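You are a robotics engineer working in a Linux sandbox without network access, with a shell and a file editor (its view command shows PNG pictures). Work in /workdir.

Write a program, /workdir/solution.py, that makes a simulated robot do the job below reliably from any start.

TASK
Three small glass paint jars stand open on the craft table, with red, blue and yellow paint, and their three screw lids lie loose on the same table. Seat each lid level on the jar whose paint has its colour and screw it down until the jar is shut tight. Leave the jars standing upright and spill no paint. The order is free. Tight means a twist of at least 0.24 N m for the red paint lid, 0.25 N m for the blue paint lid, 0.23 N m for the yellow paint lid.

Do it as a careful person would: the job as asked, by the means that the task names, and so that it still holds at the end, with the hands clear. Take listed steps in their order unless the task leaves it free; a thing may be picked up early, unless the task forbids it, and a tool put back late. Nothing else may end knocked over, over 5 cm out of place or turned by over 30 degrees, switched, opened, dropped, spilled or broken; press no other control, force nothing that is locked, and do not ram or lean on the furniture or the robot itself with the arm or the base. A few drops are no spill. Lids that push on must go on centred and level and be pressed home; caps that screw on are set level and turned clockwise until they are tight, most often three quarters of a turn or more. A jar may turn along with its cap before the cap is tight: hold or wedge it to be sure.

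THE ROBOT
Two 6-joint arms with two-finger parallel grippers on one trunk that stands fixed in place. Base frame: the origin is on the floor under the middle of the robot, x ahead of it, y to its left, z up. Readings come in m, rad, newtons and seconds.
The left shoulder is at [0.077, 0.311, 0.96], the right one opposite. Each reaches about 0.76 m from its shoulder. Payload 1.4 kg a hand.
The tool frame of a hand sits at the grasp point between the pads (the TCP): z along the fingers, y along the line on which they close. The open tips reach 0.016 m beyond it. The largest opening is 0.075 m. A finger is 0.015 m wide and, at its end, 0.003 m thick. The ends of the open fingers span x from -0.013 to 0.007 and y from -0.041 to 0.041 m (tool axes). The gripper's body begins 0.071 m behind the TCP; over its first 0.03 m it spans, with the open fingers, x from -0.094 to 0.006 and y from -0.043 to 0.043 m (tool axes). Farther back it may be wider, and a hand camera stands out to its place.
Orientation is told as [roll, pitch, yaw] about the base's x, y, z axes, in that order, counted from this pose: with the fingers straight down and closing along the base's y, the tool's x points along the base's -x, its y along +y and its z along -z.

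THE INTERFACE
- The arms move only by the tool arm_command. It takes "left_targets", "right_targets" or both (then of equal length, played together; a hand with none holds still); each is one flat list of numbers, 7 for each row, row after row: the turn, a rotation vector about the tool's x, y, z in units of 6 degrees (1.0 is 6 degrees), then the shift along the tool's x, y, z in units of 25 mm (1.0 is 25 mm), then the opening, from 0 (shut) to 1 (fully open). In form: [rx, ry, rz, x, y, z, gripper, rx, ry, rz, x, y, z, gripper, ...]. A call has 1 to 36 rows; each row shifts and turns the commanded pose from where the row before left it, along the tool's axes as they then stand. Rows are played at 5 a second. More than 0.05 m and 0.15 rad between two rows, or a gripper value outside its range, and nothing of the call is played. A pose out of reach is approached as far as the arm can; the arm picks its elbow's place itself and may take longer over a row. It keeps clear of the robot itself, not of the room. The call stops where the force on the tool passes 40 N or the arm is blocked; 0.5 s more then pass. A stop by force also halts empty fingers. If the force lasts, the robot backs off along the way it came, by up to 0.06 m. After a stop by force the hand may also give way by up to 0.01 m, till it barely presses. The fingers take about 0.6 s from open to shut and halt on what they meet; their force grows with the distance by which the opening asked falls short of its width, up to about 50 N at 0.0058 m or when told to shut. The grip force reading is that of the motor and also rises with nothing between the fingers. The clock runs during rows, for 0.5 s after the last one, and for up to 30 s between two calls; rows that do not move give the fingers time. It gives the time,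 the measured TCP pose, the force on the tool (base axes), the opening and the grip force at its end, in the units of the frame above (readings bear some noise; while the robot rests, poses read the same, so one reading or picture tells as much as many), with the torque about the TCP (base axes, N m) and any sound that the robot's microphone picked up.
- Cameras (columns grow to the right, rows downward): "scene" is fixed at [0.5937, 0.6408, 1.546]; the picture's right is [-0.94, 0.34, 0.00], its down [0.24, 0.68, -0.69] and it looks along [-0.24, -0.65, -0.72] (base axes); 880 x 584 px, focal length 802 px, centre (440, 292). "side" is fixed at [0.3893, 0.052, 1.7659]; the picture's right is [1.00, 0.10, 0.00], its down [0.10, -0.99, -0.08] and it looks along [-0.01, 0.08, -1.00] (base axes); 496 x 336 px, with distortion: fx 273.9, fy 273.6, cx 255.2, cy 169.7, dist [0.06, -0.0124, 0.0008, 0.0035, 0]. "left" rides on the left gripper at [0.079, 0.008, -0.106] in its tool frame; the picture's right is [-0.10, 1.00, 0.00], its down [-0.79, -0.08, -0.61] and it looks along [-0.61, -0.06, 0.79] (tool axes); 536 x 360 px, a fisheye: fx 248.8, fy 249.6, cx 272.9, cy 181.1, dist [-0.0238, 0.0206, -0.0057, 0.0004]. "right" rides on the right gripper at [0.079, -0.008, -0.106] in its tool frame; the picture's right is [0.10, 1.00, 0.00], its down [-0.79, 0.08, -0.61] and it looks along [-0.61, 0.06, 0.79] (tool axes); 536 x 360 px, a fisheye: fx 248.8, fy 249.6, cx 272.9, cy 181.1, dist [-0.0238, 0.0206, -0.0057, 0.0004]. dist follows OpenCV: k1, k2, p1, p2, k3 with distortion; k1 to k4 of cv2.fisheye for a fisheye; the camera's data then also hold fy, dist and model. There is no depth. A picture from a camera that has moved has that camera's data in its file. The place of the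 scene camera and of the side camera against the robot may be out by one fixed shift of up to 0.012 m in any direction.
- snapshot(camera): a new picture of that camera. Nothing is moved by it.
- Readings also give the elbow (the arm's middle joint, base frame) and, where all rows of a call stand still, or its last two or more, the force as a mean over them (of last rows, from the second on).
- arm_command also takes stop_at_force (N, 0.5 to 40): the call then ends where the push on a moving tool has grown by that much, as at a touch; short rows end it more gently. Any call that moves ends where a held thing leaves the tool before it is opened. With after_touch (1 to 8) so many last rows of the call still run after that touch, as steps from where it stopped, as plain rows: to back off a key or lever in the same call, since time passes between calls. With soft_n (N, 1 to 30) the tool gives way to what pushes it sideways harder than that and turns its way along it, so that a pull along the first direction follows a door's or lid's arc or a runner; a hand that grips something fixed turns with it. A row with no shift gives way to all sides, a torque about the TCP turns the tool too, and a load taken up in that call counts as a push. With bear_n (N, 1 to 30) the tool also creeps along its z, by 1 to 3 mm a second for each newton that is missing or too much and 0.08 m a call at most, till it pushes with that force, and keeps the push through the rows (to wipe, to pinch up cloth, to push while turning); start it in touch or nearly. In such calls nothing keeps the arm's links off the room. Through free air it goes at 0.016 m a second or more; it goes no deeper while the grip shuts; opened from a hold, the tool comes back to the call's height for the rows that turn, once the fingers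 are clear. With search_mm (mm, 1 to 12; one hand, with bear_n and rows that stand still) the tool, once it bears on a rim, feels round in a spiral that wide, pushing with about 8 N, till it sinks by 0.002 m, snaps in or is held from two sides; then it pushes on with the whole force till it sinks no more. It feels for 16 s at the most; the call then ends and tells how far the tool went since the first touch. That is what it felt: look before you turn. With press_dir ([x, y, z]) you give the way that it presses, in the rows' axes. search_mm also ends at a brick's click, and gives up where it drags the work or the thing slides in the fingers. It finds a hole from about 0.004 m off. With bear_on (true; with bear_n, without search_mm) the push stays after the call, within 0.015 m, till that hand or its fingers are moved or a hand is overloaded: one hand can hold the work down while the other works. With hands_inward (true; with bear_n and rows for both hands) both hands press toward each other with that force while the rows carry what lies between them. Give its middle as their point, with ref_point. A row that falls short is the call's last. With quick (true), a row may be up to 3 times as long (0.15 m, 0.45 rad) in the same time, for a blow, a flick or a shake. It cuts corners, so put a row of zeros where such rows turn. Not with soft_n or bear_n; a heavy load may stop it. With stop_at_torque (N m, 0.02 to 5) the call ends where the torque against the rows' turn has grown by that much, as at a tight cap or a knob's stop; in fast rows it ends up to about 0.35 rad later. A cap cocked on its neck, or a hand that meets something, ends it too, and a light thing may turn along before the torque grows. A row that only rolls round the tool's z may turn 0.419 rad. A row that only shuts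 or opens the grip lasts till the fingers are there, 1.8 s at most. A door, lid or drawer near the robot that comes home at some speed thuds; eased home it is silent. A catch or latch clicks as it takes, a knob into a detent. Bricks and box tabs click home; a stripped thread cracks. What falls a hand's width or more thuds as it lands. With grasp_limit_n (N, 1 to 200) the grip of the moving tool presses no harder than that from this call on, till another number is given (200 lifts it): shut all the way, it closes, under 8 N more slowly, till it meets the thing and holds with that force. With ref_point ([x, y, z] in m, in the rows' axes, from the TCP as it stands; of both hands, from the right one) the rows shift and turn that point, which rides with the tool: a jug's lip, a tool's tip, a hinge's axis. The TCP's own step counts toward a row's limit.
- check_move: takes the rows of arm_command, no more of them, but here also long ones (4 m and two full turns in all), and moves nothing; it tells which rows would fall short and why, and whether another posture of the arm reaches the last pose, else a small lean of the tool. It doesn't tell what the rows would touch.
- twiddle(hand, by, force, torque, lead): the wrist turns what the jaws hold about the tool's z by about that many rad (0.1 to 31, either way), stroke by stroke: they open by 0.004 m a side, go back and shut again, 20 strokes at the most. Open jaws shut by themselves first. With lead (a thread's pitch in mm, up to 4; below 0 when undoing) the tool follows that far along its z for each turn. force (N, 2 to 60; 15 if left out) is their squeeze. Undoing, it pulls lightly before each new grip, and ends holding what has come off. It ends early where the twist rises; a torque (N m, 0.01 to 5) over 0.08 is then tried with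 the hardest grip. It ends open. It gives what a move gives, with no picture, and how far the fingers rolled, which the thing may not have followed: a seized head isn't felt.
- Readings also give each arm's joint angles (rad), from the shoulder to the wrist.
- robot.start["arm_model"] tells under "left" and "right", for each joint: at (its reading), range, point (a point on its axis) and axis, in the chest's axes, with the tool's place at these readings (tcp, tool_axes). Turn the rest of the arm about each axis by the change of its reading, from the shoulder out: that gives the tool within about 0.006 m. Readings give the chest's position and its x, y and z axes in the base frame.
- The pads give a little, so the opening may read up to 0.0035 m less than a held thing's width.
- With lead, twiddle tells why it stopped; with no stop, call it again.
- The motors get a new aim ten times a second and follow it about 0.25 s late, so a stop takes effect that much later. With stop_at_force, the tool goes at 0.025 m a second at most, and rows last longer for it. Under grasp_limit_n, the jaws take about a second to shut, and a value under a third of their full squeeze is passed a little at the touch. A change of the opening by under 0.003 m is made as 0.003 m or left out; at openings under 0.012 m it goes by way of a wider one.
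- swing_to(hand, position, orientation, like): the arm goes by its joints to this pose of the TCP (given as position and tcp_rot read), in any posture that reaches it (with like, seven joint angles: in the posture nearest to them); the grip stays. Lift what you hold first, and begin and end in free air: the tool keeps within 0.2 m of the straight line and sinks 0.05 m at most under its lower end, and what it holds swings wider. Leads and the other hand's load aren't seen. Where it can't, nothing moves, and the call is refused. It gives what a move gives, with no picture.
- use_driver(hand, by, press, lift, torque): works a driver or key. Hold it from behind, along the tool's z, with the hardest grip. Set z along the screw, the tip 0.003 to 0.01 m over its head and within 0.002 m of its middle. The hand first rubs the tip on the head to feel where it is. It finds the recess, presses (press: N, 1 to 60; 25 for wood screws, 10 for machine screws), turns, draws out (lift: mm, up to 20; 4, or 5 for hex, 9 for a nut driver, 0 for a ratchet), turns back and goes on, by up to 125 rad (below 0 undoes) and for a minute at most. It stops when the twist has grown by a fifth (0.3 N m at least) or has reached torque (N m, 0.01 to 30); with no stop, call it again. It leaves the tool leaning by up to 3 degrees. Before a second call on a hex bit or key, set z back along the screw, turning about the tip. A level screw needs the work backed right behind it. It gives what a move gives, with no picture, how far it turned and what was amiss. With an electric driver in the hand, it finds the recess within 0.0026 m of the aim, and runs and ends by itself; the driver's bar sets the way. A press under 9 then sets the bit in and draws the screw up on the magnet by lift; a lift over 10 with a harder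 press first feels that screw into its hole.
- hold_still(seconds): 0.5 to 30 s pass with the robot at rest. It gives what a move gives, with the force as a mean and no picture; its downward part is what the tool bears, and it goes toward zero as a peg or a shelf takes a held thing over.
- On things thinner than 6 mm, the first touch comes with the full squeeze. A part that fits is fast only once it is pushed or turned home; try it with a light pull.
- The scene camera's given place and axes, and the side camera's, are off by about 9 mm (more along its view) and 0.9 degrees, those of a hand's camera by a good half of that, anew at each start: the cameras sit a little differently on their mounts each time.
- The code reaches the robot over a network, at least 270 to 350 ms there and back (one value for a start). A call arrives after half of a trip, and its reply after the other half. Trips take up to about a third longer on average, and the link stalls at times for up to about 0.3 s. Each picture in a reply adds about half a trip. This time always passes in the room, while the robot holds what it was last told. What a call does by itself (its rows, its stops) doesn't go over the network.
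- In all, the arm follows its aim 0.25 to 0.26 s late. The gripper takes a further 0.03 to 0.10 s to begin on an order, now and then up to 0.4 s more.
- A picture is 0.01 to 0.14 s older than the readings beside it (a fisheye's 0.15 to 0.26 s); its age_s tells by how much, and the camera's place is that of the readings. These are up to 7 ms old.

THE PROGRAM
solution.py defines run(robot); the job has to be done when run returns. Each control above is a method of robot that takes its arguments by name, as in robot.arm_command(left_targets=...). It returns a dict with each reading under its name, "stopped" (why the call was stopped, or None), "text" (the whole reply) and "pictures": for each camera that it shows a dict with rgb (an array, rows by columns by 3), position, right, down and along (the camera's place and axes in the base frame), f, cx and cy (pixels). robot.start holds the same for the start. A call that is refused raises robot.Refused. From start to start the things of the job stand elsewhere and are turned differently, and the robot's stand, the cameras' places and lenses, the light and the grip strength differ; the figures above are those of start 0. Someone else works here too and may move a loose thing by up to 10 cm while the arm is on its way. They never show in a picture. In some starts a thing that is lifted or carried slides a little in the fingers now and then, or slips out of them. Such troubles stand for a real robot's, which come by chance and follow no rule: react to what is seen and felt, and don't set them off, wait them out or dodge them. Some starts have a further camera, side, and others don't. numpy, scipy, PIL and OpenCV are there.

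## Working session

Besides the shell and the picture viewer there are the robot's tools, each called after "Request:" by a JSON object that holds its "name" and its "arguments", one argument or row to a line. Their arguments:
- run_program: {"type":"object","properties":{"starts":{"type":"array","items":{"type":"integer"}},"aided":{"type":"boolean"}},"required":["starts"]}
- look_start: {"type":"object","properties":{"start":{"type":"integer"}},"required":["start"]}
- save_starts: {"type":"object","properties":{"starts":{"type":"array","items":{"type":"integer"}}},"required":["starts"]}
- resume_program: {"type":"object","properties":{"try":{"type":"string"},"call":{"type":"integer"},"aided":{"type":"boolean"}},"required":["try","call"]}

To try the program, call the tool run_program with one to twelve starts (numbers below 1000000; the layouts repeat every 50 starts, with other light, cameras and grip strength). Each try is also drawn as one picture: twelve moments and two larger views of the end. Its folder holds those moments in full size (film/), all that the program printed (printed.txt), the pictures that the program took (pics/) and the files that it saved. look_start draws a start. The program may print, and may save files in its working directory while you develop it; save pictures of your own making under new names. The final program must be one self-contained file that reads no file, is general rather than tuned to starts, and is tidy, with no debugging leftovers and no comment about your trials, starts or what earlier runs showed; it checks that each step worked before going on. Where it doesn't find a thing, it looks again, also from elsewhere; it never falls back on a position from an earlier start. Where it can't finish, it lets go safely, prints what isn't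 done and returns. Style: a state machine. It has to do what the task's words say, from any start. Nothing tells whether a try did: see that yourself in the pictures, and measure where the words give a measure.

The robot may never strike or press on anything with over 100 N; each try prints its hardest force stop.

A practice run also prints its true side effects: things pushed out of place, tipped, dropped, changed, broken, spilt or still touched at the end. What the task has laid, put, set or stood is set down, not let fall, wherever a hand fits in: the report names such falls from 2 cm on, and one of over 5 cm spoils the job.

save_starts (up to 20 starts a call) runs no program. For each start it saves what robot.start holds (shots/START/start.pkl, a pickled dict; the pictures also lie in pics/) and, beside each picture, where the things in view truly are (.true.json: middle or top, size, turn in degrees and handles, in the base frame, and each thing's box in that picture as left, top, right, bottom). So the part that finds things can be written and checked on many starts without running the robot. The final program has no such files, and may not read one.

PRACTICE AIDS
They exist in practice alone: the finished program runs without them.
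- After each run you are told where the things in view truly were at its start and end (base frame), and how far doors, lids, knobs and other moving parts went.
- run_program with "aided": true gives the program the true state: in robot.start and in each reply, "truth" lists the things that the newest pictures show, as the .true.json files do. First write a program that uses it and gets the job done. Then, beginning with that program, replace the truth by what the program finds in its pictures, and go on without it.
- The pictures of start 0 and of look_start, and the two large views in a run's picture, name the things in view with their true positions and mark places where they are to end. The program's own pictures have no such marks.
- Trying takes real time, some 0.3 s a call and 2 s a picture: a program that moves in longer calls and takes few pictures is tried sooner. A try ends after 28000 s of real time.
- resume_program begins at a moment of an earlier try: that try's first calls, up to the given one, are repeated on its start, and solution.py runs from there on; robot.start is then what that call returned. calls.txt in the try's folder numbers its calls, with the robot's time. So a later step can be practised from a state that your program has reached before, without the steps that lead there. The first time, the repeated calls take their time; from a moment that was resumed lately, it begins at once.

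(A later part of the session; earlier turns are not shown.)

```bash
cd /workdir && wc -l src/*.py && cat src/a_head.py src/b_arm.py
```

```text
  110 src/a_head.py
  186 src/b_arm.py
  198 src/c_vision.py
  236 src/d_map.py
  244 src/e_plan.py
  454 src/f_job.py
   14 src/y_survey.py
  103 src/z_dev.py
 1545 total
"""Shuts three open paint jars with their screw lids.

For each colour, one arm brings the jar to the table's near edge, hooks the lid over its neck and
screws it down stroke by stroke, while the other arm holds the jar from the side. The jar then goes
back to where it stood. Every place comes from the hand cameras, and the same pictures calibrate
the arms. Lengths are in metres; headings and tilts are in degrees.
"""
import heapq
from collections import Counter, namedtuple
from contextlib import suppress
from itertools import islice, product

import cv2
import numpy as np
from scipy.ndimage import map_coordinates, uniform_filter1d
from scipy.optimize import least_squares
from scipy.spatial.transform import Rotation
from scipy.special import expit

HUES = {'yellow': (52, 13), 'blue': (215, 22), 'red': (0, 16)}      # middle and half width
UP = np.array([0.0, 0.0, 1.0])
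FINGERS_DOWN = np.diag([-1.0, 1.0, -1.0])
FULL_OPENING = 0.075

JAR_RADIUS, JAR_HEIGHT, NECK_RADIUS = 0.026, 0.068, 0.020
LID_RADIUS, LID_HEIGHT = 0.022, 0.015
LID_SEATED, LID_SHUT = 0.067, 0.0645        # height of the lid's middle over the jar's foot


class Trouble(Exception):
    """A step did not work; the message says how."""
    weight = 1


class Impasse(Trouble):
    """A step cannot work as things stand, so the other colours had better go first."""
    weight = 3


def turn(vector):
    """The rotation matrix of a rotation vector."""
    angle = np.sqrt(vector @ vector) + 1e-12
    x, y, z = vector / angle
    cross = np.array([[0, -z, y], [z, 0, -x], [-y, x, 0]])
    return np.eye(3) + np.sin(angle) * cross + (1 - np.cos(angle)) * cross @ cross


def turn_vector(matrix):
    return Rotation.from_matrix(matrix).as_rotvec()


def square_up(matrix):
    """The rotation matrix nearest to one with rounded entries."""
    u, _, v = np.linalg.svd(matrix)
    return u @ v


def heading_axes(heading, tilt=0.0):
    """The base's axes turned to the heading, with x then raised by the tilt."""
    return turn(np.radians(heading) * UP) @ turn(np.radians([0.0, -tilt, 0.0]))


def tool_axes(heading, tilt):
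    """Fingers down and turned to the heading, then swung forward along it by the tilt."""
    return heading_axes(heading, tilt) @ FINGERS_DOWN


def length(vector):
    return float(np.linalg.norm(vector))


def unit(vector):
    return vector / length(vector)


class Pose(namedtuple('Pose', 'p R')):
    """A place and three axes."""

    @classmethod
    def placing(cls, point, target, axes):
        """The pose with these axes that puts its own point on the target."""
        return cls(target - axes @ point, axes)

    def point(self, local):
        return self.p + np.asarray(local) @ self.R.T

    def local(self, point):
        return (np.asarray(point) - self.p) @ self.R

    def carrying(self, inner):
        return Pose(self.point(inner.p), self.R @ inner.R)

    def seeing(self, other):
        return Pose(self.local(other.p), self.R.T @ other.R)

    def inverse(self):
        return Pose(-self.p @ self.R, self.R.T)

    def raised(self, height):
        return Pose(self.p + height * UP, self.R)

    def toward(self, goal, step, angle, pivot=(0.0, 0.0, 0.0)):
        """Poses up to the goal, with the pivot on a straight line, in steps of at most this size."""
        swing = turn_vector(goal.R @ self.R.T)
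        count = int(max(length(goal.p - self.p) / step, length(swing) / angle)) + 1
        first, last = self.point(pivot), goal.point(pivot)
        return [Pose.placing(np.asarray(pivot), first + (last - first) * t, turn(swing * t) @ self.R)
                for t in np.arange(1, count + 1) / count]


# ---------------------------------------------------------------------------------------- the arms

def ball_row(first, last, radius):
    count = max(2, int(length(np.subtract(last, first)) / max(radius, 0.004)) + 1)
    return np.c_[np.linspace(first, last, count), np.full(count, radius)]


def hand_balls(side):
    """The shut hand as balls (x, y, z, radius) in tool axes, and the way each goes as it opens."""
    finger = [ball_row([back + r, r, z], [0.007 - r, r, z], r) for z, back, r in (
        (0.014, -0.011, 0.002), (0.008, -0.017, 0.002), (0.002, -0.023, 0.003), (-0.005, -0.030, 0.0035),
        (-0.014, -0.038, 0.0045), (-0.024, -0.047, 0.0065), (-0.037, -0.065, 0.009))]
    finger = np.vstack(finger + [ball_row([-0.087, y, -0.054], [0, y, -0.054], 0.008) for y in (0.007, 0.022)])
    body = [ball_row([-0.083, y, -0.072], [-0.005, y, -0.072], 0.012) for y in (-0.033, -0.011, 0.011, 0.033)]
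    body += [ball_row([-0.044, 0, -0.10], [-0.044, 0, -0.17], 0.031), [[-0.08, 0, -0.095, 0.018]]]
    body += [ball_row([-0.015, 0, -0.119], [0.08, side * 0.008, -0.119], 0.006), [[0.089, side * 0.009, -0.119, 0.017]]]
    body = np.vstack(body)
    ways = np.repeat([0.5, -0.5, 0.0], [len(finger), len(finger), len(body)])
    return np.vstack([finger, finger * [1, -1, 1, 1], body]), ways


class Arm:
    """One arm, moved in true poses: what its motors read, corrected by the joints' errors."""

    MOVING = [0, 1, 3, 4, 5, 6]
    WRIST, STRETCH = [-0.044, 0, -0.166], 0.58              # in tool axes, and at most so far from the shoulder
    # Friction holds each joint back by so many rad, and by so many more for each N m that it bears.
    LAG, LAG_BY_LOAD = np.array([2.5, 3.2, 4.2, 4.2, 4.0, 3.8]) * 1e-3, np.array([0, 1.0, 0.5, 2.8, 0, 0]) * 1e-3
    # The errors are six offsets (rad) and the sag of the three pitch joints (rad per N m).
    USUAL_ERROR = np.radians([0, -0.5, 0, 0, -0.4, 0, 0.08, 0.06, 0.45])
    ERROR_SPREAD = np.radians([0.9, 0.9, 0.9, 1.5, 2.0, 2.0, 0.07, 0.1, 0.3])

    def __init__(self, robot, name):
        self.robot, self.name, self.side = robot, name, 1 if name == 'left' else -1
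        model = robot.start['arm_model'][name]
        chest = Pose(np.array(robot.start['chest position']), square_up(np.array(robot.start['chest axes']).T))
        self.rest, self.limits = np.array(model['at'])[self.MOVING], np.array(model['range'])[self.MOVING]
        self.pivots = chest.point(model['point'])[self.MOVING]
        self.axes = np.array([unit(chest.R @ model['axis'][i]) for i in self.MOVING])
        self.tool = chest.carrying(Pose(np.array(model['tcp']), square_up(np.array(model['tool_axes']).T)))
        self.shape, self.spread = hand_balls(self.side)
        self.error = self.USUAL_ERROR.copy()
        self.read(robot.start)
        self.aim = self.motors          # the joint angles that the motors were last told
        self.fell_short = False         # whether the last call ended short of its rows
        self.opening = min(self.width, FULL_OPENING)
        self.given_mount = self.mount = None
        self.held = None                # the thing between the fingers

    def chain(self, joints):
        """The tool's pose at these joint angles, and each joint's pivot and axis."""
        shift, axes, pivots, lines = np.zeros(3), np.eye(3), [], []
        for pivot, axis, angle in zip(self.pivots, self.axes, joints - self.rest):
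            pivots.append(shift + axes @ pivot)
            lines.append(axes @ axis)
            axes = axes @ turn(axis * angle)
            shift = pivots[-1] - axes @ pivot
        return Pose(shift, axes).carrying(self.tool), np.array(pivots), np.array(lines)

    def nearest(self, pose, joints):
        """The joint angles that come nearest to the pose, and by how much they miss it."""
        for _ in range(30):
            now, pivots, axes = self.chain(joints)
            miss = np.r_[pose.p - now.p, 0.2 * turn_vector(pose.R @ now.R.T)]
            if length(miss) < 1e-5:
                break
            slope = np.vstack([np.cross(axes, now.p - pivots).T, 0.2 * axes.T])
            step = slope.T @ np.linalg.solve(slope @ slope.T + 1e-4 * np.eye(6), miss)
            joints = np.clip(joints + step * min(1, 0.5 / np.abs(step).max()), *self.limits.T)
        return joints, length(miss)

    def reach(self, pose):
        """Joint angles for the pose, or None where it is out of easy reach."""
        if length(pose.point(self.WRIST) - self.pivots[1]) > self.STRETCH:
            return None
        joints, miss = self.nearest(pose, self.rest)
        pivots = self.chain(joints)[1]
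        bent = unit(pivots[2] - pivots[1]) @ unit(pivots[3] - pivots[2]) < 0.93
        free = min((joints - self.limits[:, 0]).min(), (self.limits[:, 1] - joints).min()) > 0.07
        return joints if miss < 1e-3 and bent and free else None

    def bearing(self, place):
        """The heading from the arm's first joint to the place."""
        return np.degrees(np.arctan2(place[1] - self.pivots[0, 1], place[0] - self.pivots[0, 0]))

    def loads(self, joints):
        """The torque of the arm's own weight on each joint."""
        pose, pivots, axes = self.chain(joints)
        middles = np.array([(pivots[1] + pivots[2]) / 2, (pivots[2] + pivots[3]) / 2, pivots[4],
                            pose.point([-0.044, 0, -0.11])])
        weights = -9.8 * np.outer([1.2, 0.7, 0.5, 1.0], UP)
        return np.r_[0, [np.cross(middles[i:] - pivots[i + 1], weights[i:]).sum(0) @ axes[i + 1] for i in range(3)], 0, 0]

    def error_slopes(self, joints):
        """How much each joint's true angle changes with each of the arm's errors."""
        return np.c_[np.eye(6), np.diag(self.loads(joints))[:, 1:4]]

    def lag(self, joints):
        return self.LAG + self.LAG_BY_LOAD * np.abs(self.loads(joints))

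    def bend(self, motors):
        return self.error_slopes(motors) @ self.error

    @property
    def joints(self):
        return self.motors + self.bend(self.motors)

    @property
    def pose(self):
        return self.chain(self.joints)[0]

    def hand(self, pose, opening):
        """The hand as balls in the base frame."""
        return np.c_[pose.point(self.shape[:, :3] + np.outer(self.spread * opening, [0, 1, 0])), self.shape[:, 3]]

    def body(self, joints, opening):
        """The hand, wrist and forearm as balls in the base frame."""
        pose, pivots, _ = self.chain(joints)
        wrist = pose.point(self.WRIST)
        motor = unit(pivots[4] - wrist)
        return np.vstack([self.hand(pose, opening), ball_row(wrist + 0.035 * motor, wrist + 0.065 * motor, 0.037),
                          ball_row(0.6 * wrist + 0.4 * pivots[3], pivots[3], 0.042),
                          ball_row(pivots[3], pivots[2], 0.035)])

    def read(self, reply):
        def reading(what):
            return np.array(reply[f'{self.name}_{what}'])
        self.read_pose = Pose(reading('position'), Rotation.from_euler('xyz', reading('tcp_rot')).as_matrix() @ FINGERS_DOWN)
        self.motors = self.nearest(self.read_pose, reading('joint angles')[self.MOVING])[0]
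        self.width, self.twist = float(reading('grip_width')), float(reading('torque')[2])

    def command(self, rows, **options):
        reply = self.robot.arm_command(**{f'{self.name}_targets': [float(x) for x in np.ravel(rows)]}, **options)
        self.read(reply)
        self.fell_short = 'out of reach' in reply['text']
        if reply['stopped'] or self.fell_short:
            self.aim = self.motors
        if reply['stopped']:
            raise Trouble(f'the {self.name} arm was stopped: {reply["stopped"]}')

    def play(self, route, touching=False):
        """Goes through these true joint angles, aiming ahead of each joint by what friction costs it.

        What is missed in free air is made up for in the moves that follow; what is small, only in part.
        """
        mark, lead = self.motors, np.clip((self.aim - self.motors) / self.lag(self.motors), -1, 1)
        told, rows = self.chain(self.aim)[0], []
        for joints in route:
            motors = joints - self.bend(joints - self.bend(joints))
            moves = np.abs(motors - mark) > 1.2e-3
            lead, mark = np.where(moves, np.sign(motors - mark), lead), np.where(moves, motors, mark)
            aim = np.clip(motors + lead * self.lag(motors), *(self.limits + [0.02, -0.02]).T)
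            for pose in told.toward(self.chain(aim)[0], 0.045, 0.14):
                step = told.seeing(pose)
                rows.append(np.r_[turn_vector(step.R) / np.radians(6), step.p / 0.025, self.opening / FULL_OPENING])
                told = pose
        for first in range(0, len(rows), 36):
            self.command(rows[first:first + 36])
        self.aim, missed = aim, motors - self.motors
        if self.fell_short:
            self.aim = aim - missed
        elif not touching:
            self.aim = aim - missed + 0.65 * np.clip(missed, -0.015, 0.015)

    def follow(self, poses, touching=False):
        route = [self.joints]
        for pose in poses:
            route.append(self.nearest(pose, route[-1])[0])
        self.play(route[1:], touching)

    def move(self, goal, step=0.015, angle=0.08, pivot=(0.0, 0.0, 0.0), touching=False):
        """Goes to the goal in a straight line."""
        self.follow(self.pose.toward(goal, step, angle, pivot), touching)

    def settle(self, goal, **options):
        """Goes to the goal through free air, and tries again while the tool is left well off it."""
        self.move(goal, **options)
        for within in (0.0025, 0.004):
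            if length(self.pose.p - goal.p) > within:
                self.move(goal)

    def grip(self, opening, force=200):
        self.opening = opening
        self.command([0, 0, 0, 0, 0, 0, opening / FULL_OPENING], grasp_limit_n=force)
```

```bash
cd /workdir && cat src/e_plan.py
```

```text
# ------------------------------------------------------------------------------------- the planner

STROKE = 26                     # the turning hand swings this far to either side
STROKE_OPENING = 0.057
LIFTS = 0.007, 0.035, 0.085     # things are carried between the others, over the lids or over the jars
HOOK_TILT = 22                  # by this much the lid leans while it is hooked over the neck

Trip = namedtuple('Trip', 'grasp lift path')            # the path lists places of the thing's foot
Station = namedtuple('Station', 'turner holder heading tilt room')


class Grasp(namedtuple('Grasp', 'arm swing tilt point height opening')):
    """A hand on a thing, with its point at this height, swung away from the arm's own bearing."""

    def heading(self, foot):
        return self.arm.bearing(foot) + self.swing

    def pose(self, foot):
        return Pose.placing(np.array(self.point), foot + self.height * UP, tool_axes(self.heading(foot), self.tilt))


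def holding_pose(foot, heading, tilt):
    """The hand that holds a jar low down from the side; its camera hangs beside the table."""
    return Pose.placing(np.array([-0.002, 0, 0.0115]), foot + 0.0145 * UP, tool_axes(heading, tilt))


def turning_pose(foot, heading):
    """The hand around a seated lid, leaning away from the hand that holds the jar."""
    return Pose.placing(np.array([0.003, 0, 0.009]), foot + 0.071 * UP, tool_axes(heading, -10))


def box_gap(balls, low, high):
    outside = np.maximum(np.maximum(low - balls[:, :3], balls[:, :3] - high), 0)
    return (np.linalg.norm(outside, axis=1) - balls[:, 3]).min(initial=1)


def level(points):
    """The x and y of points, as complex numbers."""
    return points[..., 0] + 1j * points[..., 1]


class Planner:
    """Chooses grasps, ways and places on the map. A goal is an x, a y and the cost of ending there."""

    BEAM = np.array([[-0.2, -0.44, 0.776], [0.157, 0.44, 0.843]])       # the robot's own cross beam
    GUARD = 0.012               # the arm refuses to come nearer to the beam, going by its readings
    HEADROOM = 0.095            # over the table, a hand this high clears every jar
    CELL = 0.01

    def __init__(self, world):
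        self.map = world
        self.whim, self.dice = 0.0, np.random.default_rng(0)

    def chance(self):
        """A random cost, so that what has failed is tried differently the next time."""
        return self.whim * self.dice.random()

    def partner(self, arm):
        return next(other for other in self.map.arms if other is not arm)

    def gaps(self, balls, skip, shifts=np.zeros(1), turns=np.ones(1)):
        """The balls' least distance from the things on the table, for each turn and shift along it."""
        balls = balls[balls[:, 2] - balls[:, 3] < self.map.top + self.HEADROOM]
        places, least = np.outer(turns, level(balls)) + shifts[:, None], np.full(len(shifts), 0.03)
        for thing in self.map.things:
            if thing.site and thing is not skip:
                beside = np.abs(places - level(thing.site.place)) - thing.radius
                above = balls[:, 2] - self.map.top - thing.height
                gap = np.hypot(np.maximum(beside, 0), np.maximum(above, 0)) - balls[:, 3]
                least = np.minimum(least, gap.min(1, initial=1))
        return least

    def room(self, arm, pose, opening, skip):
        """The arm's least distance from the things, the table's edge and the beam; negative if it has none."""
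        balls = arm.hand(pose, opening)
        low = balls[(balls[:, 2] - balls[:, 3] < self.map.top + 0.005) & (balls[:, 3] > 0.005)]
        low[:, 0] = self.map.depth(low)
        table = box_gap(low, np.array([0, -2, 0]), np.array([2, 2, self.map.top + 0.005])) - 0.002
        joints = arm.reach(pose) if table > 0 else None
        if joints is None:
            return -1
        balls, as_read = arm.body(joints, opening), arm.body(joints - arm.bend(joints), opening)
        return min(self.gaps(balls, skip)[0], table, box_gap(balls, *self.BEAM), box_gap(as_read, *self.BEAM) - self.GUARD)

    def overhead(self, arm, pose):
        """The pose, raised as far as the hand needs to clear every jar."""
        balls = arm.hand(pose, FULL_OPENING)
        return pose.raised(max(0, self.map.top + self.HEADROOM - (balls[:, 2] - balls[:, 3]).min()))

    def route(self, arm, goal):
        """True joint angles that lead straight up, across and straight down to the goal."""
        def along(poses):
            for pose in poses:
                route.append(arm.nearest(pose, route[-1])[0])

        route, over = [arm.joints], self.overhead(arm, goal)
        along(arm.pose.toward(self.overhead(arm, arm.pose), 0.02, 0.1))
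        first, last = route[-1], arm.nearest(over, arm.rest)[0]
        count = int(max(np.abs(last - first).max() / 0.09, length(over.p - arm.chain(first)[0].p) / 0.035)) + 1
        for joints in np.linspace(first, last, count + 1)[1:]:
            route.append(arm.nearest(self.overhead(arm, arm.chain(joints)[0]), joints)[0])
        along(over.toward(goal, 0.02, 0.1))
        return route[1:]

    def grasps(self, thing, arms, steepest, goals):
        """The ways to take the thing that also reach a good goal, those with most room and best view first."""
        foot, options = self.map.foot(thing), []
        good = [np.r_[goal[:2], foot[2]] for goal in goals if goal[2] < goals[:, 2].min() + 0.3]
        for arm, tilt, swing, narrowed in product(arms, range(5, steepest + 1, 8), range(-90, 91, 15), (0, 0.006)):
            if thing.kind == 'lid':
                grasp = Grasp(arm, swing, tilt, (-0.002, 0, 0.016), 0.0025 + 0.009 * np.sin(np.radians(tilt)), 0.064 - narrowed)
            else:
                grasp = Grasp(arm, swing, tilt, (-0.002, 0, 0), 0.04, 0.072 - narrowed)
            gap = self.gaps(arm.hand(grasp.pose(foot), grasp.opening), thing)[0]
            if gap > 0.003:
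                sight = ball_row(grasp.pose(foot).raised(0.03).point(arm.mount.p), foot + MIDDLE[thing.kind] * UP, 0.01)
                cost = 0.6 / (1 + (gap / 0.008) ** 2) + 0.25 * (self.gaps(sight, thing)[0] < 0) + 40 * narrowed
                cost += tilt / 100 + abs(swing) / 400 + length(foot - arm.pivots[0]) / 3
                options.append((cost + self.chance(), grasp))
        for _, grasp in sorted(options, key=lambda option: option[0]):
            arm, end = grasp.arm, min(good, key=lambda place: length(place - grasp.arm.pivots[0]))
            poses = [grasp.pose(end), self.overhead(arm, grasp.pose(end)), self.overhead(arm, grasp.pose(foot))]
            if all(arm.reach(pose) is not None for pose in poses) and self.room(arm, grasp.pose(foot), grasp.opening, thing) > 0.003:
                yield grasp

    def tolls(self, thing, grasp, lift):
        """What it costs to carry the thing over each free cell of a grid that starts at its foot."""
        arm, foot, edge = grasp.arm, self.map.foot(thing), self.map.edge
        cells = [(0, 0)] + [(i, j) for i in range(-45, 46) for j in range(-80, 81)
                            if edge < foot[0] + i * self.CELL < edge + Map.WORK_DEPTH and abs(foot[1] + j * self.CELL) < 0.42]
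        places = level(foot + self.CELL * np.c_[cells, np.zeros(len(cells))])
        outward = places - level(arm.pivots[0])
        turns = np.exp(1j * (np.angle(outward) - np.angle(outward[0])))
        rim = (thing.radius - 0.001) * np.exp(1j * np.arange(12) * np.pi / 6)
        rim = np.c_[foot[0] + rim.real, foot[1] + rim.imag, np.full((12, 2), [foot[2] + lift + 0.002, 0.002])]
        balls = np.vstack([arm.hand(grasp.pose(foot + lift * UP), 2 * thing.radius), rim, rim.mean(0)])
        gaps = self.gaps(balls, thing, places - turns * places[0], turns)

        away, spare = unit((foot - arm.pivots[0]) * [1, 1, 0]), 0.0
        while arm.reach(grasp.pose(foot + (spare + 0.01) * away)) is not None:
            spare += 0.01
        free = (gaps > min(0.005, gaps[0] - 0.0005)) & (np.abs(outward) < np.abs(outward[0]) + spare + 0.004)
        depth = places.real - edge
        tolls = 1 + (0.012 / np.maximum(gaps, 0.001)) ** 3 + 300 * np.abs(depth - np.clip(depth, 0.045, 0.25))
        return {cell: toll for cell, toll, is_free in zip(cells, tolls, free) if is_free}

    def way(self, thing, grasp, lift, goals):
        """The roomiest short path to one of the goals, or None."""
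        foot, tolls = self.map.foot(thing), self.tolls(thing, grasp, lift)
        costs, parents, queue = {}, {}, [(0.0, (0, 0), None)]
        while queue:
            cost, cell, parent = heapq.heappop(queue)
            if cell not in costs:
                costs[cell], parents[cell] = cost, parent
                for i, j in product((-1, 0, 1), repeat=2):
                    near = cell[0] + i, cell[1] + j
                    if near in tolls and near not in costs:
                        heapq.heappush(queue, (cost + self.CELL * (i * i + j * j) ** 0.5 * tolls[near], near, cell))

        ends = [(tuple(np.round((goal[:2] - foot[:2]) / self.CELL).astype(int)), goal) for goal in goals]
        ends = sorted((end for end in ends if end[0] in costs), key=lambda end: costs[end[0]] + end[1][2])
        for cell, goal in ends[:6]:
            last, steps = np.r_[goal[:2], foot[2]], []
            while cell:
                steps, cell = [foot + self.CELL * np.r_[cell, 0]] + steps, parents[cell]
            path = uniform_filter1d(np.array([foot] + steps[:-1] + [last] * 2), 3, axis=0, mode='nearest')[1:]
            checks = [(place + lift * UP, 2 * thing.radius) for place in path[4::5]] + [(last, grasp.opening)]
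            if all(self.room(grasp.arm, grasp.pose(place), opening, thing) > 0.003 for place, opening in checks):
                return path
        return None

    def trip(self, thing, goals, arms, lifts=LIFTS, steepest=45):
        """How to carry the thing to one of the goals, as low over the table as there is a way; or None."""
        if not goals:
            return None
        grasps = list(islice(self.grasps(thing, arms, steepest, np.array(goals)), 21))
        for lift, grasp in product(lifts, grasps[:3] + grasps[3::3]):
            path = self.way(thing, grasp, lift, goals)
            if path is not None:
                return Trip(grasp, lift, path)
        return None

    def station(self, turner, jar, foot, margin):
        """How one hand can hold the jar on this foot while the other turns its lid, or None."""
        holder, options = self.partner(turner), []
        if not 0.032 < self.map.depth(foot) < 0.12:
            return None
        for tilt in (82, 78, 74, 71):
            for heading in turner.side * np.arange(30, 67, 4):
                room = self.room(holder, holding_pose(foot, heading, tilt), FULL_OPENING, jar)
                if room > margin:
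                    options.append(Station(turner, holder, heading, tilt, room))
            if any(option.room > 0.01 for option in options):
                break
        for option in sorted(options, key=self.doubt):
            if all(self.room(turner, turning_pose(foot, option.heading + swing), STROKE_OPENING, jar) > margin
                   for swing in (-STROKE, STROKE)):
                return option
        return None

    @staticmethod
    def doubt(station):
        """The flatter the holding hand lies, the more room it leaves for the turning one."""
        return (82 - station.tilt) / 40 + 0.002 / station.room + abs(station.heading) / 1000

    def free_places(self, thing, places, distance):
        """Those of the places that keep this distance from all other things."""
        others = [other.site.place[:2] for other in self.map.things if other.site and other is not thing]
        return [place for place in places if all(length(place - other) > distance for other in others)]

    def work_places(self, turner, jar):
        """Goals for the jar along the table's edge, on the side of the arm that is to turn its lid."""
        ys = turner.side * np.arange(0.06, 0.35, 0.03)
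        places = self.free_places(jar, np.c_[self.map.edge + self.map.slant * ys + 0.05, ys], 0.08)
        stations = [self.station(turner, jar, np.r_[place, self.map.top], 0.006) for place in places]
        return [np.r_[place, 2 * self.doubt(station)] for place, station in zip(places, stations) if station]

    def places_round(self, thing, centre, nearest, farthest, apart=0.056):
        """Goals for the thing on a ring about the centre."""
        offsets = np.arange(-farthest, farthest + 0.005, 0.01)
        places = self.free_places(thing, centre[:2] + list(product(offsets, repeat=2)), apart)
        return [np.r_[place, 20 * length(place - centre[:2])] for place in places
                if nearest <= length(place - centre[:2]) <= farthest and self.map.depth(place) > 0.035]

    def free_foot(self, thing, grasp, near):
        """The nearest place at which the held thing can be set down."""
        for goal in sorted(self.places_round(thing, near, 0, 0.15, apart=0.08), key=lambda goal: goal[2]):
            foot = np.r_[goal[:2], self.map.top]
            if self.room(grasp.arm, grasp.pose(foot), grasp.opening, thing) > 0.004:
                return foot
        return np.r_[near[:2], self.map.top]

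    def hook_heading(self, grasp, jar):
        """The heading along which the held lid is hooked over the jar's neck, or None."""
        arm, foot = grasp.arm, self.map.foot(jar)
        for swing in sorted(range(-60, 61, 15), key=lambda swing: abs(swing) / 300 + self.chance()):
            heading = np.clip(arm.bearing(foot) + swing, -70, 70)
            poses = [Pose(foot + heading_axes(heading) @ place, tool_axes(heading, grasp.tilt + lean)) for place, lean in (
                ((0, 0, 0.074), 0), ((-0.01, 0, 0.082), HOOK_TILT), ((-0.022, 0, 0.1), HOOK_TILT), ((-0.01, 0, 0.12), HOOK_TILT))]
            if all(self.room(arm, pose, grasp.opening, jar) > 0.008 for pose in poses):
                return heading
        return None
```

```bash
cd /workdir && cat src/f_job.py
```

```text
# ----------------------------------------------------------------------------------------- the job

class Job:
    """The state machine. Each state does one step, checks it and returns the next state."""

    # Poses of the left hand as x, y, z, heading and tilt; the right hand's are their mirror images.
    # Those that it looks from count x from the table's edge.
    PARK = (0.25, 0.42, 1.02, 0, 0)
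    SURVEY = [(0.02, 0.10, 1.00, 0, 0), (0.09, 0.15, 0.95, -35, 15), (0.10, 0.12, 0.95, 25, -10), (0.14, 0.10, 0.95, 0, 30)]
    SEARCH = [(0.12, 0.28, 0.98, 0, 10), (0.17, 0.12, 0.98, -20, 10), (0.06, 0.04, 0.98, -30, 0), (0.22, 0.25, 0.95, 30, 10)]

    # The way of the lid's near inner edge, as its advance on the neck's near side, its rise over the rim
    # and the lid's lean: down behind the neck, up against it, level, and home.
    HOOK = [(-0.0055, -0.0025, HOOK_TILT), (0.004, -0.0035, HOOK_TILT), (0.004, -0.004, HOOK_TILT / 2),
            (0.0035, -0.005, 0), (0.003, -0.012, 0)]
    LID_EDGE = np.array([-0.0205, 0, 0])        # that edge, from the middle of the lid's foot

    PATIENCE = 10                   # troubles with one colour before it is given up
    TIGHT = 0.42                    # N m; well over what any of the lids asks for
    SQUEEZE = 21                    # N; the pads then slip on a shut lid before anything is strained
    LEAST_TURN = 180                # a lid that binds sooner sits askew

    def __init__(self, robot):
        self.robot = robot
        self.arms = [Arm(robot, 'right'), Arm(robot, 'left')]
        self.map = Map(self.arms)
        self.plan = Planner(self.map)
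        self.homes, self.turners, self.tight = {}, {}, set()
        self.turned, self.troubles = Counter(), Counter()
        self.colour = self.trip = self.in_hand = self.station = None
        self.edge_views = []

    @property
    def jar(self):
        return self.map.jars[self.colour]

    @property
    def lid(self):
        return self.map.lids[self.colour]

    @property
    def lifts(self):
        """How high a jar may be carried: over other things only as a last resort."""
        return LIFTS if self.troubles[self.colour] >= Impasse.weight else LIFTS[:1]

    def run(self):
        state = self.survey
        while state:
            try:
                state = state()
            except (Trouble, self.robot.Refused) as trouble:
                print(f'{state.__name__}: {trouble}')
                self.troubles[self.colour] += getattr(trouble, 'weight', 1)
                state = self.recover if sum(self.troubles.values()) < 5 * self.PATIENCE else self.report

    # ---- small steps

    def go(self, arm, goal):
        arm.play(self.plan.route(arm, goal))

    def visit(self, arm, x, y, z, heading, tilt):
        goal = Pose(np.array([x, arm.side * y, z]), tool_axes(arm.side * heading, tilt))
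        if length(arm.pose.p - goal.p) > 0.04 or length(turn_vector(arm.pose.seeing(goal).R)) > 0.2:
            self.go(arm, goal)

    def look_out(self, arm, depth, *pose):
        self.visit(arm, np.clip(self.map.edge or 0.28, 0.26, 0.38) + depth, *pose)

    def make_way_for(self, arm):
        self.visit(self.plan.partner(arm), *self.PARK)

    def picture(self, arm):
        return View(self.robot.snapshot(camera=arm.name)['pictures'][arm.name], arm)

    def look(self, arm):
        if self.map.views[-1] not in self.edge_views:
            self.map.views[-1].forget_image()
        self.map.take_in(self.picture(arm))

    def look_at(self, thing, arm):
        """Where the thing's foot is seen; anything that has been moved spoils the plan."""
        before = {other: self.map.foot(other) for other in self.map.things if other.site}
        self.look(arm)
        for other, foot in before.items():
            if length(self.map.foot(other) - foot) > (0.012 if other is thing else 0.025):
                raise Trouble(f'{other} is no longer where it was')
        if thing.seen is not None:
            return thing.seen
        if thing.kind == 'lid' and not thing.missing:
            return self.map.foot(thing)         # a jar stands in the line of sight
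        thing.missing = True
        raise Trouble(f'{thing} cannot be made out')

    @staticmethod
    def holds(arm, thing):
        return abs(arm.width - (2 * thing.radius - 0.0013)) < 0.003

    def check_hold(self, arm):
        if not self.holds(arm, arm.held):
            raise Trouble(f'{arm.held} is not in the fingers')

    @staticmethod
    def reach_round(arm, thing, goal, height):
        """Lines the open hand up at this height over the goal, and lowers it round the thing."""
        arm.settle(goal.raised(height))
        arm.move(goal, step=0.008)
        if length(arm.pose.p - goal.p) > 0.009:
            raise Trouble(f'the fingers did not get down round {thing}')
        if arm.pose.p[2] - goal.p[2] > 0.002:
            arm.move(goal.raised(-0.001))

    def pick_up(self, thing):
        """Takes the thing as the trip says, looking at it on the way down."""
        grasp, foot = self.trip.grasp, self.map.foot(thing)
        arm = grasp.arm
        self.make_way_for(arm)
        arm.opening = grasp.opening
        self.go(arm, self.plan.overhead(arm, grasp.pose(foot)))
        foot = self.look_at(thing, arm)
        if thing.kind == 'lid':
            arm.move(grasp.pose(foot).raised(0.04))
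            foot = self.look_at(thing, arm)
        self.reach_round(arm, thing, grasp.pose(foot), 0.022 if thing.kind == 'lid' else 0.055)
        arm.grip(0)
        self.in_hand = arm.pose.seeing(Pose(foot, heading_axes(grasp.heading(foot))))
        self.in_hand.p[1] = 0
        arm.held, thing.on_table = thing, False
        self.check_hold(arm)

    def carry(self):
        """Carries the held thing along the trip's path, feeling after each stretch that it is still there."""
        grasp, lift, path = self.trip
        arm = grasp.arm
        arm.move(arm.pose.raised(lift), step=0.005)
        for first in range(0, len(path), 7):
            self.check_hold(arm)
            arm.follow([self.hand_at(place + lift * UP, grasp.heading(place)) for place in path[first:first + 7]])
        self.check_hold(arm)

    def hand_at(self, foot, heading):
        """The tool's pose that has the held thing upright on this foot."""
        return Pose(foot, heading_axes(heading)).carrying(self.in_hand.inverse())

    def put_down(self, foot):
        grasp = self.trip.grasp
        grasp.arm.move(self.hand_at(foot - 0.002 * UP, grasp.heading(foot)), step=0.004, touching=True)
        self.let_go(grasp.arm, grasp.opening)

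    def put_aside(self, arm):
        """Sets a held jar down where it is, and a held lid on the nearest free place."""
        foot = np.r_[arm.pose.point(self.in_hand.p)[:2], self.map.top]
        if arm.held.kind == 'lid':
            foot = self.plan.free_foot(arm.held, self.trip.grasp, foot)
            over = self.hand_at(foot + 0.007 * UP, self.trip.grasp.heading(foot))
            self.go(arm, over)
            if length(arm.pose.p - over.p) > 0.015:
                raise Trouble(f'{arm.held} does not get down to the table')
        self.put_down(foot)

    def let_go(self, arm, opening):
        """Opens the fingers, if anything is between them, and draws the hand straight up."""
        if arm.held:
            arm.held.expect_at(arm.pose.point(self.in_hand.p))
            arm.held.on_table, arm.held = True, None
        if 0.01 < arm.width < opening - 0.003:
            arm.grip(opening)
        arm.move(self.plan.overhead(arm, arm.pose))

    def check_lid(self, arm):
        """Makes sure by the newest picture that the held lid has not slid."""
        view, middle = self.map.views[-1], arm.mount.local(self.in_hand.point(MIDDLE['lid'] * UP))
        sighting = match(view, self.colour, 'lid', view.tool.carrying(self.in_hand), self.map.hidden_from(view, self.lid))
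        if not sighting or length(length(middle) * unit(sighting.point) - middle) > 0.006:
            raise Trouble(f'{self.lid} has slid in the fingers')

    def lifts_jar(self, arm):
        """Raises the lid a little, and tells whether its thread has caught so that the jar comes along."""
        def jar_in_picture():
            view = self.picture(arm)
            return match(view, self.colour, 'capped', view.tool.carrying(under_lid), view.covered())

        start, under_lid = arm.pose, Pose(self.in_hand.point((MIDDLE['lid'] - LID_SEATED) * UP), self.in_hand.R)
        before = jar_in_picture()
        arm.move(start.raised(0.016), step=0.005)
        after = jar_in_picture()
        caught = before and after and after.misfit < before.misfit + 0.03 and length(after.point - before.point) < 0.003
        if caught:
            arm.move(start.raised(-0.002), step=0.004, touching=True)
        return caught

    def take_lid(self, foot, swing, squeeze):
        """Brings the turning hand round the seated lid and grips it."""
        turner, start = self.station.turner, turning_pose(foot, self.station.heading + swing)
        turner.opening = STROKE_OPENING
        turner.settle(start, angle=0.12, pivot=start.local(foot))
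        turner.grip(0, squeeze)
        if turner.width < 2 * NECK_RADIUS:
            self.jar.kind, self.lid.on_table, self.lid.missing = 'jar', True, True
            self.jar.expect_at(foot)
        if not self.holds(turner, self.lid):
            raise Trouble(f'{self.lid} is not in the fingers')

    def swing_lid(self, foot, first, last):
        turner, goal = self.station.turner, turning_pose(foot - 0.0007 * UP, self.station.heading + last)
        turner.move(goal, pivot=goal.local(foot), touching=True)
        self.turned[self.colour] += first - last

    def stroke(self, foot, swing, squeeze, twists):
        """Turns the lid on, in short steps once it resists. Tells whether it has got firm."""
        turner, firm = self.station.turner, False
        self.take_lid(foot, swing, squeeze)
        while swing > -STROKE and not firm:
            resists = twists and twists[-1] > min(twists) + 0.1
            last = max(swing - (6 if resists else STROKE), -STROKE)
            self.swing_lid(foot, swing, last)
            twists.append(turner.twist)
            swing, firm = last, turner.twist > np.clip(min(twists), 0.05, 0.15) + self.TIGHT
        turner.grip(STROKE_OPENING)
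        return firm

    # ---- the states

    def survey(self):
        """Finds the table's edge, each camera's mount from its fingers, and then the things."""
        views = []
        for arm in self.arms:
            self.make_way_for(arm)
            for opening, pose in zip((FULL_OPENING, FULL_OPENING, 0.03, 0.03), self.SURVEY):
                arm.opening = opening
                self.look_out(arm, *pose)
                views.append(self.picture(arm))
                if self.map.edge is None:
                    self.map.find_edge(views[-1:])
            arm.mount = find_mount(views[-4:])
        if self.map.edge is None:
            raise Trouble("the table's edge is not in view")
        self.edge_views = views[::4]
        self.map.find_edge(self.edge_views)
        self.map.lay_out(views)
        return self.choose

    def choose(self):
        """Picks the colour to work on and the step that it needs next."""
        if not self.edge_views:
            return self.survey if self.troubles[None] < 3 else self.finish
        self.map.find_edge(self.edge_views)
        if self.wanted():
            return self.search
        colours = [colour for colour in HUES if not self.is_done(colour) and self.troubles[colour] < self.PATIENCE]
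        if not colours:
            return self.finish
        self.colour = min(colours, key=lambda colour: (self.troubles[colour] // Impasse.weight, colour != self.colour))
        self.plan.whim = 0.15 if self.troubles[self.colour] else 0.0
        if self.colour in self.tight:
            return self.return_jar
        turner = self.turners.get(self.colour)
        self.station = turner and self.plan.station(turner, self.jar, self.map.foot(self.jar), 0.003)
        if not self.station:
            return self.bring_jar
        return self.fetch_lid if self.lid.on_table else self.hold_jar

    def wanted(self):
        return [thing for thing in self.map.things if thing.missing and self.troubles[thing.colour] < self.PATIENCE]

    def is_done(self, colour):
        jar = self.map.jars[colour]
        if colour not in self.tight or jar.missing:
            return False
        return colour not in self.homes or length(self.map.foot(jar) - self.homes[colour]) < 0.04

    def search(self):
        """Looks for what is missing: from near its last place, then from all over the table."""
        site = self.wanted()[0].site
        near = site.place - [self.map.edge + 0.05, 0, 0] if site else np.zeros(3)
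        for arm in sorted(self.arms, key=lambda arm: -arm.side * near[1]):
            self.make_way_for(arm)
            arm.opening = FULL_OPENING
            for pose in sorted(self.SEARCH + self.SURVEY[:2], key=lambda pose: np.hypot(pose[0] - near[0], arm.side * pose[1] - near[1])):
                self.look_out(arm, *pose)
                self.look(arm)
                if not self.wanted():
                    return self.choose
        for thing in self.wanted():
            print(f'search: {thing} cannot be found')
            self.troubles[thing.colour] += Impasse.weight
        return self.choose

    def bring_jar(self):
        """Stands the jar by the table's edge, where one hand can hold it from the side."""
        jar, foot = self.jar, self.map.foot(self.jar)
        wanted = self.map.foot(self.lid) if self.lid.on_table else foot
        for turner in sorted(self.arms, key=lambda arm: length(arm.pivots[0] - wanted)):
            self.turners[self.colour] = turner
            goals, here = self.plan.work_places(turner, jar), self.plan.station(turner, jar, foot, 0.008)
            if here and all(2 * self.plan.doubt(here) < goal[2] + 0.15 for goal in goals):
                return self.choose
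            self.trip = self.plan.trip(jar, goals, self.arms, self.lifts)
            if self.trip:
                return self.move_jar
        raise Impasse(f'there is no way to bring {jar} to the edge')

    def return_jar(self):
        goals = self.plan.places_round(self.jar, self.homes[self.colour], 0, 0.03)
        self.trip = self.plan.trip(self.jar, goals, self.arms, self.lifts)
        if not self.trip:
            raise Impasse(f'there is no way to take {self.jar} back')
        return self.move_jar

    def move_jar(self):
        self.pick_up(self.jar)
        self.homes.setdefault(self.colour, self.map.foot(self.jar))
        self.carry()
        self.put_down(self.trip.path[-1])
        self.look_at(self.jar, self.trip.grasp.arm)
        return self.choose

    def fetch_lid(self):
        """Carries the lid to the jar's side. One that is hard to reach is set down nearer and taken anew."""
        lid, turner = self.lid, self.station.turner
        goals = self.plan.places_round(lid, self.map.foot(self.jar), 0.06, 0.12)
        self.trip = self.plan.trip(lid, goals, [turner], steepest=21)
        if self.trip and self.plan.hook_heading(self.trip.grasp, self.jar) is not None:
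            self.pick_up(lid)
            self.carry()
            return self.seat_lid
        handy = np.array([self.map.edge + 0.12, turner.side * 0.1, self.map.top])
        self.trip = self.plan.trip(lid, self.plan.places_round(lid, handy, 0, 0.1, apart=0.09), self.arms)
        if not self.trip or length(self.trip.path[-1] - self.map.foot(lid)) < 0.02:
            raise Impasse(f'there is no way to take {lid}')
        self.pick_up(lid)
        self.carry()
        self.put_down(self.trip.path[-1])
        self.look_at(lid, self.trip.grasp.arm)
        return self.choose

    def seat_lid(self):
        """Hooks the leaning lid's near edge behind the neck, levels the lid and presses it down."""
        arm, jar, lid = self.trip.grasp.arm, self.jar, self.lid
        heading = self.plan.hook_heading(self.trip.grasp, jar)
        if heading is None:
            raise Trouble(f'there is no room to bring {lid} over its jar')
        ahead, foot = heading_axes(heading)[:, 0], self.map.foot(jar)

        def hand(advance, rise, lean):
            edge = foot + (advance - NECK_RADIUS) * ahead + (JAR_HEIGHT + rise) * UP
            return Pose.placing(self.LID_EDGE, edge, heading_axes(heading, lean)).carrying(self.in_hand.inverse())

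        arm.move(self.plan.overhead(arm, arm.pose))
        self.check_hold(arm)
        arm.move(hand(-0.008, 0.034, HOOK_TILT))
        self.check_hold(arm)
        foot = self.look_at(jar, arm)
        self.check_lid(arm)
        pivot = self.in_hand.point(self.LID_EDGE)
        arm.settle(hand(-0.016, 0.013, HOOK_TILT), step=0.006)
        for advance, rise, lean in self.HOOK:
            goal = hand(advance, rise, lean)
            arm.move(goal, step=0.004, angle=0.04, pivot=pivot, touching=advance > 0)
            off = arm.pose.point(pivot) - goal.point(pivot)
            if lean and off @ ahead > 0.006:
                arm.move(hand(-0.003, 0.02, lean), step=0.006)
                raise Trouble(f'{lid} drags its jar along')
        self.check_hold(arm)
        height = arm.pose.point(self.in_hand.point(MIDDLE['lid'] * UP))[2] - foot[2]
        if height > LID_SEATED + 0.0035 and not self.lifts_jar(arm):
            raise Trouble(f'{lid} does not go over the neck')
        arm.held, jar.kind, self.turned[self.colour] = None, 'capped', 0
        jar.expect_at(arm.pose.point(self.in_hand.p))
        self.let_go(arm, self.trip.grasp.opening)
        arm.move(arm.pose.raised(0.02))
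        self.look_at(jar, arm)
        return self.choose

    def hold_jar(self):
        """Lowers the other hand round the jar till its fingertips graze the table, and grips."""
        _, holder, heading, tilt, _ = self.station
        self.make_way_for(holder)
        holder.opening = FULL_OPENING
        self.go(holder, holding_pose(self.map.foot(self.jar), heading, tilt).raised(0.078))
        goal = holding_pose(self.look_at(self.jar, holder), heading, tilt)
        self.reach_round(holder, self.jar, goal.raised(0.004), 0.065)
        holder.move(goal.raised(-0.0055), step=0.004, touching=True)
        holder.grip(0)
        if not self.holds(holder, self.jar):
            raise Trouble(f'{self.jar} is not in the fingers')
        return self.screw_lid

    def screw_lid(self):
        """Turns the lid clockwise, stroke by stroke, until two strokes in a row meet a firm twist."""
        turner, heading = self.station.turner, self.station.heading
        turner.opening = STROKE_OPENING + 0.008
        self.go(turner, turning_pose(self.map.foot(self.jar), heading).raised(0.04))
        foot = self.look_at(self.jar, turner)
        self.reach_round(turner, self.lid, turning_pose(foot, heading), 0.02)
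        twists, firm = [], 0
        for count in range(12):
            sunk = min(self.turned[self.colour] / 270, 1) * (LID_SEATED - LID_SHUT)
            squeeze = self.SQUEEZE + 5 * max(count - 7, 0)
            firm = firm + 1 if self.stroke(foot - sunk * UP, 10 if firm else STROKE, squeeze, twists) else 0
            if firm == 2 and self.turned[self.colour] < self.LEAST_TURN:
                return self.turn_back
            if firm == 2:
                self.tight.add(self.colour)
                return self.release_jar
        raise Trouble(f'{self.lid} does not get tight')

    def turn_back(self):
        """Undoes a lid that binds too soon, till it has dropped into its thread's start."""
        while self.turned[self.colour] > -2 * STROKE:
            self.take_lid(self.map.foot(self.jar), -STROKE, 2 * self.SQUEEZE)
            self.swing_lid(self.map.foot(self.jar), -STROKE, STROKE)
            self.station.turner.grip(STROKE_OPENING)
        self.turned[self.colour] = 0
        raise Trouble(f'{self.lid} binds too soon')

    def release_jar(self):
        turner, holder = self.station[:2]
        self.let_go(turner, STROKE_OPENING)
        self.make_way_for(holder)
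        holder.grip(FULL_OPENING)
        holder.move(holder.pose.raised(0.083), step=0.01)
        self.look_at(self.jar, holder)
        return self.choose

    def recover(self):
        """Sets down what is held, and takes both hands up and away."""
        for arm in sorted(self.arms, key=lambda arm: -arm.pose.p[2]):
            if arm.held and self.holds(arm, arm.held):
                with suppress(Trouble):
                    self.put_aside(arm)
            elif arm.held:
                arm.held.missing = True
            self.let_go(arm, min(arm.width + 0.018, FULL_OPENING) if arm.opening == 0 else 0)
            if self.plan.partner(arm).pose.p[2] < self.map.top + 0.05:
                self.visit(arm, *self.PARK)
        return self.choose

    def finish(self):
        for arm in self.arms:
            self.visit(arm, *self.PARK)
        return self.report

    def report(self):
        for colour, jar in self.map.jars.items():
            if colour not in self.tight:
                print(f'Not done: {jar} is not shut tight.')
            elif not self.is_done(colour):
                print(f'Not done: {jar} is shut tight, but was not seen back in its place.')
            else:
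                print(f'Done: {jar} is shut tight.')


def run(robot):
    Job(robot).run()
```

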